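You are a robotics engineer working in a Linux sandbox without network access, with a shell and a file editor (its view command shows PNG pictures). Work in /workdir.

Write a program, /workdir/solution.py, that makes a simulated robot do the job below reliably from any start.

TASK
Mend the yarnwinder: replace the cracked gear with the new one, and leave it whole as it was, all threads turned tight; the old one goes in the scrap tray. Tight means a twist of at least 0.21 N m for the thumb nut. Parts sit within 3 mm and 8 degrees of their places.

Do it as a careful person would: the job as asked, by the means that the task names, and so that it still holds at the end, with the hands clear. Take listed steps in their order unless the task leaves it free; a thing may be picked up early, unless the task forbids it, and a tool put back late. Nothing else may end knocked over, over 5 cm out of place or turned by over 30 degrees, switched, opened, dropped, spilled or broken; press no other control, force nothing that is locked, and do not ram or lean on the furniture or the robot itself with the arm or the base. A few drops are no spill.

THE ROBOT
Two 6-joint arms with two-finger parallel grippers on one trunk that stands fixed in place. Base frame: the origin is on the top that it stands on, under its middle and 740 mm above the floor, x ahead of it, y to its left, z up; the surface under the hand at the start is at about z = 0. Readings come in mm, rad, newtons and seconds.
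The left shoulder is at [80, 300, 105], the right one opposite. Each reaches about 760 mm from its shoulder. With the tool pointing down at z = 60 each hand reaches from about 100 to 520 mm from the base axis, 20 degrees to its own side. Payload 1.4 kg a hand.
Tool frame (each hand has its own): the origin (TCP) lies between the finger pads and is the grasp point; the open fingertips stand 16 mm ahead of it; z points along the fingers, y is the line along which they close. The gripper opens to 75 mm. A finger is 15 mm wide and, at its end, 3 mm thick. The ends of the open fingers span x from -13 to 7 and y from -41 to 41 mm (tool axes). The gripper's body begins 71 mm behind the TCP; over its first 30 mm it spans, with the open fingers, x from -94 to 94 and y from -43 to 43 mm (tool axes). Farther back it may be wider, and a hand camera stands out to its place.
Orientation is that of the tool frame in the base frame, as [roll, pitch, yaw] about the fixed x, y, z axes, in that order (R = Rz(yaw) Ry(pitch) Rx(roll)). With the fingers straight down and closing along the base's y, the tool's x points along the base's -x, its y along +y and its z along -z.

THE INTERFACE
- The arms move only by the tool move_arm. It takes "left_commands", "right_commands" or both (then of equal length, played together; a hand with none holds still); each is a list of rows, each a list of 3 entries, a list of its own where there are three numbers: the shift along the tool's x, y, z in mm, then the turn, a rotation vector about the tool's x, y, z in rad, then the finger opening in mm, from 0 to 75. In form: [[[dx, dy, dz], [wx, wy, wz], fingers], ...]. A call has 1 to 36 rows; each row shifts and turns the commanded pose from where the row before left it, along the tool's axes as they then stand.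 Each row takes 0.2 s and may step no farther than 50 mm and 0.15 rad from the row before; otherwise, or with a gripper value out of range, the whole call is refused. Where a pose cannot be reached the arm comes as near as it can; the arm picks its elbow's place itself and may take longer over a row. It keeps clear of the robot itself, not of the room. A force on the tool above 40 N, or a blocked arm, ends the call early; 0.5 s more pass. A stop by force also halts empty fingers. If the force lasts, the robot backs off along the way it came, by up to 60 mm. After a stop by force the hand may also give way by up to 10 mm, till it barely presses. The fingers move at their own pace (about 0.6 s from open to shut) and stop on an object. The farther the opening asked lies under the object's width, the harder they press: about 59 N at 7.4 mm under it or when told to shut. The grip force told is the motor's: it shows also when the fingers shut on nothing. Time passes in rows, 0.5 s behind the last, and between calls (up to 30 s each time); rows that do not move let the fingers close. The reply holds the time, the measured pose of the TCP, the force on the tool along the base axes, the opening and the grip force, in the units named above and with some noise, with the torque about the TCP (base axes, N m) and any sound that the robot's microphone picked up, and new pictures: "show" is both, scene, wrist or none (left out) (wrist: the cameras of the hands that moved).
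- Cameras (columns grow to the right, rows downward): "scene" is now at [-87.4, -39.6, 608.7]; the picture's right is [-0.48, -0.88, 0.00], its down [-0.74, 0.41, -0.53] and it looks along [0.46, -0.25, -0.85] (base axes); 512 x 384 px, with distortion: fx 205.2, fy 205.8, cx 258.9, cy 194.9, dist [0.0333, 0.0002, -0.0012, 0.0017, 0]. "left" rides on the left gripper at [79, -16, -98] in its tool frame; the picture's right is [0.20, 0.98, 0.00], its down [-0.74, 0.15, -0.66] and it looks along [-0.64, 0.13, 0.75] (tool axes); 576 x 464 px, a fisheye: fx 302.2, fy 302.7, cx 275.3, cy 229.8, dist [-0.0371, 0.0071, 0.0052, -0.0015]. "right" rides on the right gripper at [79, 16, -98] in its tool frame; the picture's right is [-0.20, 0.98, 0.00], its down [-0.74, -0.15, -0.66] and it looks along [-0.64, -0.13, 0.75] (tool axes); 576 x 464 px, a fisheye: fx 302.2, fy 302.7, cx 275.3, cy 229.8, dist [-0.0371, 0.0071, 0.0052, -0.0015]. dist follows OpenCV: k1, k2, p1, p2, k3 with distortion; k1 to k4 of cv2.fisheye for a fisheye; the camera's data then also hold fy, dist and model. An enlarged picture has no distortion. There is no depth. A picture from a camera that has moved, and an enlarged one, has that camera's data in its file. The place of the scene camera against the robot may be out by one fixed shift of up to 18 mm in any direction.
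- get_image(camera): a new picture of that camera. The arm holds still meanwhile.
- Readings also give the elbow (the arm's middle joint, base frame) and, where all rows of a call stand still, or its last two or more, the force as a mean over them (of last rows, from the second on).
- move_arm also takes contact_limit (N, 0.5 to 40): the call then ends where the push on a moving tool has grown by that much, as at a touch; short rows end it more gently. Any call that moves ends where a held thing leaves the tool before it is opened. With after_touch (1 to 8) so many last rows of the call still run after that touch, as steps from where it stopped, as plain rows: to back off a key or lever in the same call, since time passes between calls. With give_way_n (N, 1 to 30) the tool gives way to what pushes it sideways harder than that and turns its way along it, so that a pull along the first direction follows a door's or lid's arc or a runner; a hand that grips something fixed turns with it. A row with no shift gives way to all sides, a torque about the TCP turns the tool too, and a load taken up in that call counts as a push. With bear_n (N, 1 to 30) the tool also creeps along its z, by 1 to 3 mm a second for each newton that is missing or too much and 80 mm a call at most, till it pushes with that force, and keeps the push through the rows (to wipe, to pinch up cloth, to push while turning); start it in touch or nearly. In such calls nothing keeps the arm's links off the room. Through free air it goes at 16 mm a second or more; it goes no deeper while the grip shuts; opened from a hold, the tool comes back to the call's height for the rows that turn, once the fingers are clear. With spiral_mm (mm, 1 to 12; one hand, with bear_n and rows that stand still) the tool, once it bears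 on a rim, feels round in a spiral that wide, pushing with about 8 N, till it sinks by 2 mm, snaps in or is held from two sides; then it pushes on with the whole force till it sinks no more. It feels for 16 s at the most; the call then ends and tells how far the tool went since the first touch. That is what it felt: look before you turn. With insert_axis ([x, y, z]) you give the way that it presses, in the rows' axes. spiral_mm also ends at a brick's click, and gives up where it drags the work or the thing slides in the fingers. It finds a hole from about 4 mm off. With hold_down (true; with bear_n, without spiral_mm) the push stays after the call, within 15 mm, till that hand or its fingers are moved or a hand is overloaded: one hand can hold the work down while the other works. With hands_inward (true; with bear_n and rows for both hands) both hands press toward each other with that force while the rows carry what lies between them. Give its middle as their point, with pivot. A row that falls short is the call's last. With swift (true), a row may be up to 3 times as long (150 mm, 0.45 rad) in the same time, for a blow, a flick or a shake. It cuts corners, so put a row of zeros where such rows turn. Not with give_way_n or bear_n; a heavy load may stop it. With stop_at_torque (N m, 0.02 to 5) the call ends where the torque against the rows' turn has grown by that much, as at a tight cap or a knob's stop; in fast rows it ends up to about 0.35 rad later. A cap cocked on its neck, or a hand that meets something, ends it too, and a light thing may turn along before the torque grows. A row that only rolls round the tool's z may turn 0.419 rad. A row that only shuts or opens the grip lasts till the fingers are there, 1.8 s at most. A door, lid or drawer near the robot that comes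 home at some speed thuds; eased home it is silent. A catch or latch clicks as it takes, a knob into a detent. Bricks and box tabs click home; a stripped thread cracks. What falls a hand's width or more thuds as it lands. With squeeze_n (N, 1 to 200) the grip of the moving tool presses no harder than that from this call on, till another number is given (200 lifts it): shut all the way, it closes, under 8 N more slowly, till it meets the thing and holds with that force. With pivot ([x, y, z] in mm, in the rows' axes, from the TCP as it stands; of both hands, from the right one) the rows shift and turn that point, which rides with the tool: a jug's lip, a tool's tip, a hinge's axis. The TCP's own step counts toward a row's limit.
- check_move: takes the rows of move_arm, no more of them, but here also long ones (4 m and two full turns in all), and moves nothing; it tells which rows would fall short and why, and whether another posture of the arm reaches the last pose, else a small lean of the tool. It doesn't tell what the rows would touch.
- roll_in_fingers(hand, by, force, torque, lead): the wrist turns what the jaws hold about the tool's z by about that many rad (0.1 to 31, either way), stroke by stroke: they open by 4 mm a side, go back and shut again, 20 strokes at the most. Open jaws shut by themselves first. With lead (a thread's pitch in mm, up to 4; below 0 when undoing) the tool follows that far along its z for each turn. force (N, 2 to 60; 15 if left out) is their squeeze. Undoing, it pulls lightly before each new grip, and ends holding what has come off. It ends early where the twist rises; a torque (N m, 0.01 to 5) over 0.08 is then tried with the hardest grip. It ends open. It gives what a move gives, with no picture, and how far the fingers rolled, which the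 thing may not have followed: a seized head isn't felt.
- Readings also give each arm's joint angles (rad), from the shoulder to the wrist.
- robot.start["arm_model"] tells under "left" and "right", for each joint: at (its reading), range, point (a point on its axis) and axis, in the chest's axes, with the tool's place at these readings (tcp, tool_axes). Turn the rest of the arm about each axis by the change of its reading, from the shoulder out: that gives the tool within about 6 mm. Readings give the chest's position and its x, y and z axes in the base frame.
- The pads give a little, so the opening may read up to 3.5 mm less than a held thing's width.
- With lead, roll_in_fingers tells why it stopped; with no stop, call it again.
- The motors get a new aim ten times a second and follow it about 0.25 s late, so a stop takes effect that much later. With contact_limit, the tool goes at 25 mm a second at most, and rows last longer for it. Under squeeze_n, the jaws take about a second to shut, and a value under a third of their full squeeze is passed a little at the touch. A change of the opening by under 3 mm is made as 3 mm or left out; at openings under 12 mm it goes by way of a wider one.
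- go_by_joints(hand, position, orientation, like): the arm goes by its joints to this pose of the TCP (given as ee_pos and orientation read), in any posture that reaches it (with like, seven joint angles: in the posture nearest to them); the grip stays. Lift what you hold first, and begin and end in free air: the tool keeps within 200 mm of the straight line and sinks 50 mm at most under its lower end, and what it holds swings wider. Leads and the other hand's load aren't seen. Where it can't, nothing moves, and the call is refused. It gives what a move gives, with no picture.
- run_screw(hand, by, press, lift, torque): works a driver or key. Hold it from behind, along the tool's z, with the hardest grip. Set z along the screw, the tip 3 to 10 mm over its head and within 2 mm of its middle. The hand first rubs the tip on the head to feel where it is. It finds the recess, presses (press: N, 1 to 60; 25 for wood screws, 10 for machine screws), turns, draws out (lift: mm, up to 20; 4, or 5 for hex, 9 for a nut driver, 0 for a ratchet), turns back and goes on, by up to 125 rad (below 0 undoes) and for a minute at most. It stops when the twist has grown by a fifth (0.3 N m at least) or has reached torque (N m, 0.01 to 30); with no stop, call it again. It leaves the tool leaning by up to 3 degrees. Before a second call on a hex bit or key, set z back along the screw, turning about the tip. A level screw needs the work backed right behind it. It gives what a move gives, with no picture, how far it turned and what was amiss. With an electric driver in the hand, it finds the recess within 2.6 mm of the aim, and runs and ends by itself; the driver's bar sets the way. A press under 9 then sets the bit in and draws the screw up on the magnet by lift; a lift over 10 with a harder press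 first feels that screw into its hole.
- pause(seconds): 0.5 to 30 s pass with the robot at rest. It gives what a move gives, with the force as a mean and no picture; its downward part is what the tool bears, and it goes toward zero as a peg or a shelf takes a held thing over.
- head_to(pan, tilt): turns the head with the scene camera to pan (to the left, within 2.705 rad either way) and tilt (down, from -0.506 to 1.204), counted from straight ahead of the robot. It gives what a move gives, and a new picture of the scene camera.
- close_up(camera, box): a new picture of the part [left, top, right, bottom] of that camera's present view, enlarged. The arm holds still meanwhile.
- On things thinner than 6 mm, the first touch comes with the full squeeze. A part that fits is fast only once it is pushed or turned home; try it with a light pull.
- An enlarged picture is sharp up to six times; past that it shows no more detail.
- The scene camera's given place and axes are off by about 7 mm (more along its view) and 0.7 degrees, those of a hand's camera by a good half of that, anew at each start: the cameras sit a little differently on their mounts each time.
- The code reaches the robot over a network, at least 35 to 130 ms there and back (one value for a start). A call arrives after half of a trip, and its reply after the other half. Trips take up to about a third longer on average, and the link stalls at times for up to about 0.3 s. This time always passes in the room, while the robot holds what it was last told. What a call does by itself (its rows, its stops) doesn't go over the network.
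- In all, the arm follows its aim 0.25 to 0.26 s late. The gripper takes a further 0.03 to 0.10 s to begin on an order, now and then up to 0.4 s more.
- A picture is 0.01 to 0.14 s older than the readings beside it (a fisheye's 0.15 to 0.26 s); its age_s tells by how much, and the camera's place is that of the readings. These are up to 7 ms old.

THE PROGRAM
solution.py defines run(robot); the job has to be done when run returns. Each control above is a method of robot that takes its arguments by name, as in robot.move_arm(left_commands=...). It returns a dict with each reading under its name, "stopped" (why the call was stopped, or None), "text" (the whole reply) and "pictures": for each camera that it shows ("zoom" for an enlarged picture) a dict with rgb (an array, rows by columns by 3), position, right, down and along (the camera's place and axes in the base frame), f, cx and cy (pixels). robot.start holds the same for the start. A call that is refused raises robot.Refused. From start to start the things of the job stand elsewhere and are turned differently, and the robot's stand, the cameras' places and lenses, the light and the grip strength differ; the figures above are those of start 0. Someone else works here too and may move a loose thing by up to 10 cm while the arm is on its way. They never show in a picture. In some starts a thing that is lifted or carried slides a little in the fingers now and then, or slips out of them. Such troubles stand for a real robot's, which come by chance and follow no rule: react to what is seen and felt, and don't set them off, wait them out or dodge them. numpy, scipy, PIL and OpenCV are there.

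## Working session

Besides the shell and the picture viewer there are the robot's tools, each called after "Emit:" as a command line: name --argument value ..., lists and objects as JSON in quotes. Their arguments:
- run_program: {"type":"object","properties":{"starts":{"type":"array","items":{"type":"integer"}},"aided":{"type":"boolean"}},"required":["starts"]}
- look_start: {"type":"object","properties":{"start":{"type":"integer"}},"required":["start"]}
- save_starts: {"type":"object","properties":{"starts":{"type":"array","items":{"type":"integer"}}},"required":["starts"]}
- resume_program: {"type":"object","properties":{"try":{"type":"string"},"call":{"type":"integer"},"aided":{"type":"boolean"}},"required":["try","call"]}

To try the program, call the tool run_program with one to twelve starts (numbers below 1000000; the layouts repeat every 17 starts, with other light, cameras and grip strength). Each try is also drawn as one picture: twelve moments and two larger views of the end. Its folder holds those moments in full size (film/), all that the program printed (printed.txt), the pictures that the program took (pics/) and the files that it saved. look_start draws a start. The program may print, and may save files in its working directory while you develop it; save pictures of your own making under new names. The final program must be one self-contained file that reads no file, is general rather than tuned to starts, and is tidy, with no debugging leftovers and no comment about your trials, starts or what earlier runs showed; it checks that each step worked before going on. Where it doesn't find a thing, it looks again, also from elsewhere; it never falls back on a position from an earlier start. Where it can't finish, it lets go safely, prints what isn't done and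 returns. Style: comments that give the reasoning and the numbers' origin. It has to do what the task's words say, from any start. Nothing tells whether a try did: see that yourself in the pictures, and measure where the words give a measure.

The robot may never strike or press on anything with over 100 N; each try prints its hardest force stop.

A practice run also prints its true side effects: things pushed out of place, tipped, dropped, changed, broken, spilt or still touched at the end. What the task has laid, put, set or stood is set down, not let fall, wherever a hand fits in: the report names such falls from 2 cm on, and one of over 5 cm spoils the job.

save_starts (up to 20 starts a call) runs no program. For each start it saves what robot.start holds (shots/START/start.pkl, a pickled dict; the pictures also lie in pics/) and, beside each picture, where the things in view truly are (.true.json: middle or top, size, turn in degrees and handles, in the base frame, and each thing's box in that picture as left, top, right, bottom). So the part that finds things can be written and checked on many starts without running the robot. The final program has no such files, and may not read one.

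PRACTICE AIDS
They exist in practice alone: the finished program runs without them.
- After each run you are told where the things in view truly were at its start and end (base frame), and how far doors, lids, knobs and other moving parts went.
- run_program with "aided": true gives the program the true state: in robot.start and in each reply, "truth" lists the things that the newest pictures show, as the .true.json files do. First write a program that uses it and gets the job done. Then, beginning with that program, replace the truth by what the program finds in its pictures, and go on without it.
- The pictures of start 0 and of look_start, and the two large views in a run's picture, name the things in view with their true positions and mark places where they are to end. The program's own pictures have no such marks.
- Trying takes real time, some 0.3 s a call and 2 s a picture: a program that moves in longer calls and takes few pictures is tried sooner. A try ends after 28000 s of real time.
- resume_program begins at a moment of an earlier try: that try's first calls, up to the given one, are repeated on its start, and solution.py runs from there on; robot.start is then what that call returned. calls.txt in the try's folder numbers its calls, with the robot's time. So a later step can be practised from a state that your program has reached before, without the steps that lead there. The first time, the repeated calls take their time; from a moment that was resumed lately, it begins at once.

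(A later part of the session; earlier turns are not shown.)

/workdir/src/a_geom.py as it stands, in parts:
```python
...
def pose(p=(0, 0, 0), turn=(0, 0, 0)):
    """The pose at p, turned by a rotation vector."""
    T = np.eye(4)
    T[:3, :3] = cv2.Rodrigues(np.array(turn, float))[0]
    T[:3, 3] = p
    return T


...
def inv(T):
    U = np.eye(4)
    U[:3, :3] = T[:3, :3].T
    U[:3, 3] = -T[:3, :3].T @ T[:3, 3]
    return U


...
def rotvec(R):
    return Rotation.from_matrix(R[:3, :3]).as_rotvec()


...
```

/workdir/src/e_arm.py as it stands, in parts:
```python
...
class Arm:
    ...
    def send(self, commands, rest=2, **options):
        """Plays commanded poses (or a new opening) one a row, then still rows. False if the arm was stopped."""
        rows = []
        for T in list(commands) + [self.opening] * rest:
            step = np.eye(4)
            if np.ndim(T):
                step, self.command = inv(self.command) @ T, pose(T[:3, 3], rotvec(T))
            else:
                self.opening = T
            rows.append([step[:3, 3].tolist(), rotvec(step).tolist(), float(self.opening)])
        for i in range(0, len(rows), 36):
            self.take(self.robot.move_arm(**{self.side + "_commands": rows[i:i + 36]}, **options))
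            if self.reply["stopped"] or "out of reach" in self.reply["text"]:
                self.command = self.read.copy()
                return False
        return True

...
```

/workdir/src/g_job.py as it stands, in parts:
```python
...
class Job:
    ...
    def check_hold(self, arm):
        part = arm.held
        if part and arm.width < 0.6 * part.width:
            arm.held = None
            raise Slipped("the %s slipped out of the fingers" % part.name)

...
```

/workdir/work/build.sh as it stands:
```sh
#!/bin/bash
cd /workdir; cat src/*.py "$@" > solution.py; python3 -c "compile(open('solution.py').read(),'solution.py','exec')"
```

```bash
cd /workdir; for s in 5 0 3; do head -1 runs/013_start$s/printed.txt; done; cut -c1-260 runs/013_start5/printed.txt | head -90
```

```text
T0 1798833940.2192261
T0 1798833940.1775303
T0 1798833940.2721941
T0 1798833940.2192261
      fit finger+finger q0.96 len327 [ 2.65 -3.28 -2.47 -0.09  0.    0.02]
      fit finger+finger q0.85 len289 [ 2.57  0.59 -2.45 -0.22 -0.11  0.27]
      fit BASE+CONE+CAP+NUT+NUT+BAR q0.89 len422 [-4.4   5.13  0.87  2.75  0.82 -1.52]
PLAN yarn cone right lean 10 [ 320. -204.    0.] 0.2s
      fit BASE+BAR q0.94 len197 [ 1.22 -1.08 -0.11 -0.17  0.33 -0.34]
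      fit CONE q0.98 len133 [-0.01 -0.17 -0.   -0.05 -0.13  0.92]
      #10 yarn cone at [319.99 -25.17  70.  ] est-true [-0.11 -0.13  0.15] yaw 0.9/0 tilt 0.1/0
      fit BASE+BAR q0.95 len216 [-0.99  0.01  0.46  0.07 -0.4   0.08]
      fit CONE q0.99 len249 [-0.12  0.12  0.3   0.08  0.    0.84]
      #13 yarn cone at [319.87 -25.05  70.3 ] est-true [-0.23 -0.07  0.45] yaw 1.8/0 tilt 0.1/0
   reach_for  #15 t21 tool [318.81 -27.03 110.59] r-c [-0.55 -2.11 -1.35 -0.91  0.33 -0.65] F [-2.8 -1.6 -1.9] M [-0.03 -0.01 -0.05] w 53.1
   close_on   #16 t24 tool [319.21 -26.02 110.92] r-c [-0.15 -1.11 -0.95 -0.45  0.16 -0.62] F [ 0.87  1.46 -0.1 ] M [-0.02  0.03 -0.07] w 53.5
      fit BASE+BAR q0.84 len227 [-0.09 -0.21  0.38 -0.03 -0.13 -0.04]
      fit CONE q0.13 len28 [ 1.18 -0.68 -0.11 -3.53 -3.18 -0.15]
      #19 yarn cone at [320.74 -24.   100.96] est-true [ 0.61  0.91 31.11] yaw 1.9/0 tilt 0.2/0
   lift       #19 t26 tool [320.05 -25.05 141.58] r-c [ 0.83  0.73 -0.68  0.08 -0.16  0.07] F [-4.53 -3.67 -2.78] M [ 0.   -0.05  0.  ] w 53.5
      fit BASE+BAR q0.74 len202 [ 1.73 -3.53  0.05 -0.56 -0.24 -0.56]
      fit CONE q0.05 len6 [-0.13 -0.29  0.09  0.5  -0.38 -0.02]
      #21 yarn cone at [ 315.64 -199.34   41.28] est-true [  -4.01 -174.8   -28.57] yaw -28.9/0 tilt 0.8/0
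   release    #23 t37 tool [ 317.28 -204.42   32.29] r-c [-1.77  0.08  0.76  0.2   0.29  0.52] F [-0.5 -0.4  2.1] M [0.   0.06 0.06] w 53.5
      fit BASE+BAR q0.83 len247 [-0.36  1.2   0.69 -0.   -0.21  0.23]
      fit CONE q0.00 len0 [0. 0. 0. 0. 0. 0.]
      #27 yarn cone at [ 318.04 -203.75   -8.33] est-true [  -1.74 -178.9   -78.18] yaw -29.5/0 tilt 0.4/0
   set_down   #27 t41 tool [ 318.05 -205.09   69.48] r-c [ 0.23  0.4  -1.99 -0.05  0.01  0.03] F [ 0.4  -0.11 -2.76] M [ 0.04 -0.07  0.03] w 53.5
== checkpoint yarn_cone call 27
real 42.878368854522705
PLAN axle cap left lean 10 [284. 216.   0.] 3.5s
      fit BASE+CAP+NUT+NUT+BAR q0.71 len233 [ -5.11 -12.09   3.84  -3.07  -2.37  -1.94]
      fit CAP q1.00 len35 [ 0.09 -0.11 -0.13  0.01  0.01  0.06]
      #30 axle cap at [320.09  71.89  84.87] est-true [ 0.1  -0.11 -1.03] yaw 0.1/0 tilt 0.0/0
      fit BASE+BAR q0.79 len276 [-0.09 -0.9   0.53 -0.23 -0.45 -0.02]
      fit CAP q0.98 len70 [ 0.24 -0.04  0.15  0.    0.01  0.01]
      #33 axle cap at [320.34  71.86  85.02] est-true [ 0.34 -0.14 -0.88] yaw 0.1/0 tilt 0.0/0
   reach_for  #36 t63 tool [318.37  73.02 103.3 ] r-c [-1.41  3.17 -1.32  1.11  0.15 -0.24] F [ 1.3 -0.4 -1.6] M [ 0.05  0.03 -0.03] w 38.0
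   close_on   #37 t65 tool [319.07  72.21 103.61] r-c [-0.71  2.37 -0.92  0.63  0.19 -0.23] F [ 0.97 -0.47 -0.17] M [0.06 0.03 0.01] w 38.0
      fit BASE+BAR q0.79 len275 [ 0.47  0.1   0.02  0.06 -0.12  0.05]
      fit CAP q0.25 len18 [-1.7   2.46 -2.92 -0.43 -0.8   0.13]
      #40 axle cap at [320.25  70.37 102.09] est-true [ 0.22 -1.61 16.19] yaw -0.1/0 tilt 0.3/0
   lift       #40 t67 tool [318.9   70.79 120.67] r-c [ 0.27 -1.42 -1.71 -0.21 -0.34 -0.1 ] F [-0.46  1.1  -2.64] M [-0.05 -0.05  0.01] w 38.0
      fit BASE+BAR q0.84 len143 [-2.47  4.38 -1.68  0.    0.87 -0.45]
      fit CAP q0.00 len0 [0. 0. 0. 0. 0. 0.]
      #42 axle cap at [284.47 210.97  42.21] est-true [-35.58 138.99 -43.69] yaw 59.8/0 tilt 0.4/0
      [44 move_arm] stopped in row 8 (left hand): the force on the tool changed by as much as was asked; the commanded pose now lies on the row's line, as far along as the tool got
   release    #44 t77 tool [280.77 215.71  17.9 ] r-c [0. 0. 0. 0. 0. 0.] F [-4.3 -0.2  2.5] M [ 0.04  0.   -0.02] w 38.0
      fit BASE+BAR q0.83 len89 [-1.05 -1.29  0.55  0.16  0.2   0.02]
      fit CAP q0.00 len0 [0. 0. 0. 0. 0. 0.]
      #48 axle cap at [281.51 216.68  -0.7 ] est-true [-38.42 144.67 -86.6 ] yaw 60.5/0 tilt 0.6/0
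   set_down   #48 t80 tool [284.32 215.88  43.32] r-c [ 2.65 -0.92 -0.8  -0.13 -0.54 -0.17] F [ 0.07 -0.25 -2.87] M [-0.02 -0.03  0.04] w 38.0
== checkpoint axle_cap call 48
real 80.50316190719604
PLAN crank left lean 10 [224. 180.   0.] 9.8s
      fit BASE+BAR q0.84 len266 [ 0.22  0.38 -0.66  0.08 -0.01 -0.05]
      fit CRANK q0.72 len65 [-0.15 -0.37 -0.05 -0.03  0.02  0.16]
      #50 crank at [319.85  71.63  69.95] est-true [ 0.26 -0.41  0.15] yaw 0.2/0 tilt 0.0/1
      fit BASE+BAR q0.86 len362 [ 0.1   0.55 -0.08  0.12  0.01  0.16]
      fit CRANK q0.76 len143 [-0.02  0.28 -0.04  0.01  0.02 -0.17]
      #53 crank at [319.84  71.91  69.91] est-true [ 0.25 -0.09  0.12] yaw -0.0/0 tilt 0.0/1
   reach_for  #57 t104 tool [318.85  73.67  87.39] r-c [-1.66  1.9   0.67  0.41 -0.78 -0.63] F [-3.5  2.6 -1.6] M [ 0.03  0.02 -0.05] w 45.9
   close_on   #58 t106 tool [320.14  72.75  87.36] r-c [-0.36  1.    0.67  0.33 -0.86 -0.63] F [-3.18  2.38 -0.82] M [0.11 0.02 0.04] w 45.9
      fit BASE+BAR q0.72 len308 [ 0.36  0.02  0.65 -0.06 -0.14 -0.03]
      fit CRANK q0.15 len25 [-2.58  2.15 -2.08 -7.62 -1.06 -3.21]
      #61 crank at [320.01  70.16 102.85] est-true [ 0.28 -1.66 32.95] yaw -0.2/-1 tilt 0.5/2
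   lift       #61 t109 tool [320.2  71.1 120.3] r-c [ 0.35 -1.73 -0.28 -0.41 -0.51 -0.19] F [ 0.32  0.12 -2.83] M [-0.03 -0.02 -0.02] w 45.9
      [62 move_arm] heard: pop | stops so far: 1, the hardest at 55 N | stopped in row 10 (left hand): the force on the tool passed its limit at 55 N (the readings are from after the stop); the commanded pose is now the measured one
Traceback (most recent call last):
  File "solution.py", line 1295, in run
    for n in list(job.parts)[:8]: aside(job,n)
                                  ~~~~~^^^^^^^
  File "solution.py", line 1284, in aside
    job.set_down(arm,part,places);save(job,name.replace(' ','_'));print('real',time.time()-T0)
    ~~~~~~~~~~~~^^^^^^^^^^^^^^^^^
  File "solution.py", line 1246, in g
    r=f(s,*a,**k);after(s,r,*a,**k);return r
  File "solution.py", line 1120, in set_down
    self.travel(arm, raised(place @ grasp, 40))
    ~~~~~~~~~~~^^^^^^^^^^^^^^^^^^^^^^^^^^^^^^^^
  File "solution.py", line 1081, in travel
    raise Trouble("the %s arm was stopped: %s" % (arm.side, arm.reply["stopped"]))
<run_path>.Trouble: the left arm was stopped: stopped in row 10 (left hand): the force on the tool passed its limit at 55 N (the readings are from after the stop); the commanded pose is now the measured one
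```

```bash
cd /workdir && python3 - <<'E'
import re
p='src/e_arm.py';s=open(p).read()
s=s.replace('''        for T in list(commands) + [self.opening] * rest:
            step = np.eye(4)
            if np.ndim(T):
                step, self.command = inv(self.command) @ T, pose(T[:3, 3], rotvec(T))
            else:
                self.opening = T
''','''        for T in list(commands) + [None] * rest:
            step = np.eye(4)
            if np.ndim(T):
                step, self.command = inv(self.command) @ T, pose(T[:3, 3], rotvec(T))
            elif T is not None:
                self.opening = T
''')
open(p,'w').write(s)
p='src/g_job.py';s=open(p).read()
s=s.replace("if part and arm.width < 0.6 * part.width:","if part and not 0.6 * part.width < arm.width < part.width + 5:")
open(p,'w').write(s)
E
grep -n "PLAN\|unscrewed\|real" runs/013_start0/printed.txt | cut -c1-200; grep -n "nut" -A3 runs/013_start0/printed.txt | cut -c1-220 | head -70; cat runs/013_start0/calls.txt | sed -n 75,130p | cut -c1-200
```

```text
5:PLAN yarn cone right lean 10 [ 260. -348.    0.] 0.2s
27:real 46.540045499801636
28:PLAN axle cap right lean 10 [236.  84.   0.] 1.5s
51:real 79.01869082450867
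52:PLAN crank right lean 10 [104. -72.   0.] 6.6s
75:real 118.92003345489502
85:   unscrewed  #101 t212 tool [271.71  -6.57  95.67] r-c [ 2.56 -0.08 -6.11  0.06  0.6  -0.07] F [-0.59  0.38 -2.28] M [-0.07 -0.01 -0.06] w 40.1
100:real 254.66379022598267
110:   unscrewed  #167 t367 tool [ 265.99 -255.06   98.93] r-c [-2.44 -0.3  -2.49 -0.31 -0.85 -0.76] F [-1.18 -0.65 -1.72] M [-0.04 -0.07 -0.03] w 39.5
125:real 382.5582592487335
126:PLAN bridge bar left lean 20 [ 164. -168.    0.] 1.1s
150:real 413.0756142139435
151:PLAN double gear left lean 20 [  92. -144.    0.] 1.2s
181:real 444.88697719573975
183:PLAN cracked gear right lean 10 [ 310. -500.    4.] 0.1s
218:real 479.99899196624756
78:      #72 left nut at [269.99  -4.73  66.72] est-true [-0.01  0.27  0.22] yaw -0.1/0 tilt 0.0/0
79-      fit BASE+BAR q0.86 len355 [ 0.84 -1.48  0.36 -0.43 -0.46  0.11]
80-      fit NUT q0.57 len31 [-0.04 -0.13  0.04  0.01 -0.   -0.02]
81:      #75 left nut at [269.95  -4.85  66.75] est-true [-0.05  0.15  0.25] yaw -0.1/0 tilt 0.0/0
82-   reach_for  #79 t129 tool [269.28   3.9   89.15] r-c [ 1.47 27.6  12.42  5.37  0.26 -1.13] F [ 4.2  6.6 29. ] M [-0.26  0.36 -0.06] w 39.4
83-      fit BASE+BAR q0.83 len215 [ 3.55  3.06 -4.22  0.76  0.05  0.69]
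84-      fit BASE+BAR q0.92 len288 [-0.9  -1.23  1.24 -0.32  0.67  0.16]
--
88:      #104 left nut at [274.63  -3.48  95.72] est-true [ 4.59  1.49 22.22] yaw 0.4/16 tilt 0.4/0
89-   lift       #104 t214 tool [276.28  -5.1  110.92] r-c [ 3.06 -0.3  -4.45 -0.06 -0.01  0.29] F [-3.89  4.08 -2.66] M [-0.06 -0.01 -0.05] w 40.1
90-      fit BASE+BAR q0.90 len184 [-4.08  5.47 -2.25  0.93  0.79 -0.24]
91-      fit NUT q0.06 len2 [ 0.42  0.23  0.31 -0.01  0.11 -0.  ]
92:      #106 left nut at [312.76  79.32  37.9 ] est-true [ 42.7   84.37 -35.61] yaw -88.8/16 tilt 0.6/0
93-      [108 move_arm] stopped in row 6 (left hand): the force on the tool changed by as much as was asked; the commanded pose now lies on the row's line, as far along as the tool got
94-   release    #108 t224 tool [306.76  84.02  15.82] r-c [0. 0. 0. 0. 0. 0.] F [ 0.2 -1.3  2.1] M [-0.04  0.03  0.05] w 40.1
95-      fit BASE+BAR q0.87 len153 [-0.74  0.29  0.89 -0.02  0.1  -0.04]
--
97:      #112 left nut at [308.2   85.8    0.61] est-true [ 38.26  90.78 -72.89] yaw -89.2/16 tilt 0.4/0
98-   set_down   #112 t227 tool [309.45  82.45  36.8 ] r-c [ 1.22 -1.4  -3.13  0.05  0.02 -0.12] F [ 0.37 -0.64 -2.79] M [0.   0.02 0.02] w 40.1
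99:== checkpoint left_nut call 112
100-real 254.66379022598267
101-      fit BASE+BAR q0.94 len289 [ 0.12  0.53  0.58  0.36  0.24 -0.28]
102-      fit NUT q0.57 len17 [-0.03  0.29 -0.28 -0.   -0.01 -0.02]
103:      #115 right nut at [ 269.97 -254.71   66.72] est-true [-0.03  0.29  0.22] yaw -0.0/0 tilt 0.0/0
104-      fit BASE+BAR q0.94 len345 [-0.04 -0.27  0.19 -0.11  0.11  0.07]
105-      fit NUT q0.61 len39 [ 0.03 -0.05  0.03  0.    0.   -0.  ]
106:      #118 right nut at [ 270.   -254.76   66.75] est-true [-0.    0.24  0.25] yaw -0.0/0 tilt 0.0/0
107-   reach_for  #121 t240 tool [ 269.82 -253.41   87.48] r-c [-4.54  0.22  0.34  0.19 -0.42  0.14] F [-3.8  0.7 -2. ] M [-0.01 -0.04  0.05] w 38.9
108-      fit BASE+BAR q0.96 len301 [-0.46 -0.59  0.02 -0.2   0.01 -0.09]
109-      fit BASE+BAR q0.98 len216 [-0.55 -0.48 -0.55 -0.22 -0.05 -0.65]
--
113:      #170 right nut at [ 267.01 -254.73  100.21] est-true [-3.06  0.24 26.71] yaw 0.2/-63 tilt 0.5/0
114-   lift       #170 t370 tool [ 262.84 -254.86  118.38] r-c [-3.54  0.19 -2.68  0.13 -0.5   0.12] F [-0.06 -0.34 -2.25] M [ 0.   -0.05  0.02] w 39.5
115-      fit BASE+BAR q0.00 len0 [0. 0. 0. 0. 0. 0.]
116-      fit NUT q0.00 len0 [0. 0. 0. 0. 0. 0.]
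117:      #172 right nut at [ 158.62 -467.44   37.17] est-true [-111.41 -212.45  -36.33] yaw -59.6/-63 tilt 0.3/0
118-      [174 move_arm] stopped in row 7 (right hand): the force on the tool changed by as much as was asked; the commanded pose now lies on the row's line, as far along as the tool got
119-   release    #174 t378 tool [ 156.21 -462.42   16.93] r-c [0. 0. 0. 0. 0. 0.] F [ 0.5 -1.7  1.8] M [-0.04  0.09  0.07] w 39.5
120-      fit BASE+BAR q0.00 len0 [0. 0. 0. 0. 0. 0.]
--
122:      #178 right nut at [ 158.33 -465.82   -1.28] est-true [-111.69 -210.83  -74.78] yaw -59.7/-63 tilt 0.2/0
123-   set_down   #178 t382 tool [ 157.46 -464.2    40.25] r-c [ 0.93 -1.67 -1.32 -0.4  -0.18 -0.11] F [-0.07 -0.19 -2.29] M [-0.06  0.02  0.03] w 39.5
124:== checkpoint right_nut call 178
125-real 382.5582592487335
126-PLAN bridge bar left lean 20 [ 164. -168.    0.] 1.1s
127-      [180 move_arm] heard: pop
75 122.6 s close_up
76 124.5 s move_arm
77 125.9 s move_arm
78 127.3 s move_arm
79 128.7 s move_arm
80 131.5 s move_arm
81 131.6 s get_image
82 135.7 s move_arm
83 135.8 s get_image
84 140.6 s move_arm
85 144.6 s move_arm
86 149.2 s move_arm
87 153.2 s move_arm
88 157.9 s move_arm
89 161.9 s move_arm
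90 166.6 s move_arm
91 170.7 s move_arm
92 175.2 s move_arm
93 179.2 s move_arm
94 183.9 s move_arm
95 188.0 s move_arm
96 192.7 s move_arm
97 196.7 s move_arm
98 201.3 s move_arm
99 205.3 s move_arm
100 210.0 s move_arm
101 211.8 s move_arm
102 213.7 s move_arm
103 213.8 s get_image
104 213.8 s close_up
105 219.4 s move_arm
106 219.5 s get_image
107 221.8 s move_arm
108 223.5 s move_arm
109 224.7 s move_arm
110 226.7 s move_arm
111 226.7 s get_image
112 226.8 s close_up
113 231.4 s move_arm
114 234.4 s move_arm
115 234.4 s get_image
116 236.3 s move_arm
117 236.3 s get_image
118 236.4 s close_up
119 238.3 s move_arm
120 239.3 s move_arm
121 240.2 s move_arm
122 242.2 s move_arm
123 242.2 s get_image
124 245.0 s move_arm
125 245.0 s get_image
126 248.3 s move_arm
127 250.9 s move_arm
128 254.2 s move_arm
129 256.8 s move_arm
130 259.9 s move_arm
```

```bash
cd /workdir && ls runs/013_start3 runs/013_start3/pics | head -40; grep -n "nut" -B2 -A3 runs/013_start3/printed.txt | cut -c1-220 | head -70
```

```text
runs/013_start3:
calls.txt
ck_axle_cap.pkl
ck_crank.pkl
ck_left_nut.pkl
ck_yarn_cone.pkl
film
film.png
pics
printed.txt
solution.py
view_008.pkl
view_010.pkl
view_013.pkl
view_019.pkl
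view_021.pkl
view_027.pkl
view_029.pkl
view_032.pkl
view_040.pkl
view_042.pkl
view_048.pkl
view_050.pkl
view_053.pkl
view_061.pkl
view_063.pkl
view_069.pkl
view_071.pkl
view_074.pkl
view_079.pkl
view_081.pkl
view_102.pkl
view_104.pkl
view_110.pkl
view_112.pkl
view_115.pkl

runs/013_start3/pics:
000_left.json
000_left.png
76-      fit BASE+BAR q0.72 len143 [ 0.23 -3.46 -0.11 -0.55  0.24 -0.35]
77-      fit NUT q0.60 len18 [-0.05 -0.21 -0.2   0.01 -0.   -0.11]
78:      #71 left nut at [319.95 -55.21  66.8 ] est-true [-0.06 -0.21  0.3 ] yaw -0.1/0 tilt 0.0/0
79-      fit BASE+BAR q0.80 len194 [-0.04  0.13  0.17 -0.18 -0.01 -0.15]
80-      fit NUT q0.62 len43 [-0.05  0.09 -0.03 -0.   -0.    0.03]
81:      #74 left nut at [319.89 -55.12  66.77] est-true [-0.11 -0.13  0.27] yaw -0.1/0 tilt 0.0/0
82-   reach_for  #77 t116 tool [319.24 -56.28  87.87] r-c [ 1.46  0.04  3.31  0.2  -1.17 -0.63] F [-2.8 -1.9 -0.6] M [-0.07 -0.02 -0.06] w 39.0
83-      fit BASE+BAR q0.90 len149 [ 2.52  0.01  2.42 -0.48 -0.44  1.06]
84-      fit BASE+BAR q0.98 len246 [-2.57  2.48  1.01  0.21 -0.15  0.74]
--
86-      fit BASE+BAR q0.79 len265 [ 0.45  0.69  0.76  0.08  0.12 -0.09]
87-      fit NUT q0.27 len16 [ 4.13 -5.93 -3.36  1.47  1.26 -0.01]
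88:      #102 left nut at [321.43 -53.03 101.6 ] est-true [ 1.34  1.9  28.1 ] yaw -0.0/22 tilt 0.8/0
89-   lift       #102 t202 tool [324.01 -51.71 124.46] r-c [ 1.51  2.3   1.56  0.66 -0.52 -0.13] F [ 0.18 -0.42 -2.07] M [ 0.03 -0.02  0.03] w 39.8
90-      fit BASE+BAR q0.93 len164 [ 0.25 -2.12  0.61 -0.15  0.1   0.03]
91-      fit NUT q0.00 len0 [0. 0. 0. 0. 0. 0.]
92:      #104 left nut at [212.6   16.75  44.57] est-true [-107.42   71.63  -28.93] yaw -89.8/22 tilt 1.0/0
93-   release    #106 t212 tool [214.02  12.08  18.11] r-c [ 0.43  3.3   4.56  0.85 -0.21  0.2 ] F [-0.9 -1.6  2.7] M [-0.02  0.09  0.02] w 39.8
94-      fit BASE+BAR q0.96 len138 [ 0.   -1.43  1.38 -0.03  0.17 -0.2 ]
95-      fit NUT q0.00 len0 [0. 0. 0. 0. 0. 0.]
96:      #110 left nut at [212.57  15.25  -4.67] est-true [-107.46   70.14  -78.17] yaw -89.8/22 tilt 0.9/0
97-   set_down   #110 t215 tool [216.09  16.94  41.25] r-c [ 1.95  3.36 -0.06  0.35 -0.11 -0.15] F [ 0.24  0.53 -2.71] M [ 0.05 -0.03  0.01] w 39.8
98:== checkpoint left_nut call 110
99-real 235.91434240341187
100-      fit BASE+BAR q0.69 len390 [ 2.75 -3.57 -1.75 -0.04  0.38 -0.57]
101-      fit NUT q0.48 len8 [-0.27 -0.1  -0.14  0.01 -0.01 -0.03]
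102:      #112 right nut at [ 320. -305.   67.] est-true [0.  0.  0.5] yaw 0.0/0 tilt 0.0/0
103-      [113 move_arm] stops so far: 1, the hardest at 46 N | stopped in row 2 (right hand): the force on the tool passed its limit at 46 N (the readings are from after the stop); the commanded pose is now the measured
104-      fit BASE+BAR q0.42 len211 [-1.43  0.87  1.28  0.7  -0.4   0.47]
105-      fit NUT q0.28 len6 [-0.   -0.   -0.    0.   -0.   -0.01]
106:      #115 right nut at [ 320. -305.   67.] est-true [0.  0.  0.5] yaw 0.0/0 tilt 0.0/0
107-      [116 move_arm] stops so far: 2, the hardest at 46 N | stopped in row 15 (right hand): the arm was blocked; the commanded pose is now the measured one
108-      [117 move_arm] stops so far: 3, the hardest at 46 N | stopped in row 9 (right hand): the force on the tool passed its limit at 43 N (the readings are from after the stop); the commanded pose is now the measured
109-   reach_for  #117 t228 tool [ 312.68 -223.84  124.97] r-c [0. 0. 0. 0. 0. 0.] F [-0.4 10.5 -0.8] M [-1.39  0.49  0.17] w 43.2
--
119-    arm=job.unscrew(part);report(arm,'unscrewed');job.lift(arm,part);things=job.taken(part)
120-  File "solution.py", line 1164, in unscrew
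121:    arm.send(self.swing(arm, nut, a, b, 0), swift=True)
122-    ~~~~~~~~^^^^^^^^^^^^^^^^^^^^^^^^^^^^^^^^^^^^^^^^^^^
123-  File "solution.py", line 713, in send
124-    self.take(self.robot.move_arm(**{self.side + "_commands": rows[i:i + 36]}, **options))
```

```bash
cd /workdir && work/build.sh work/dev.py work/ex4.py
```

```text
(no output)
```

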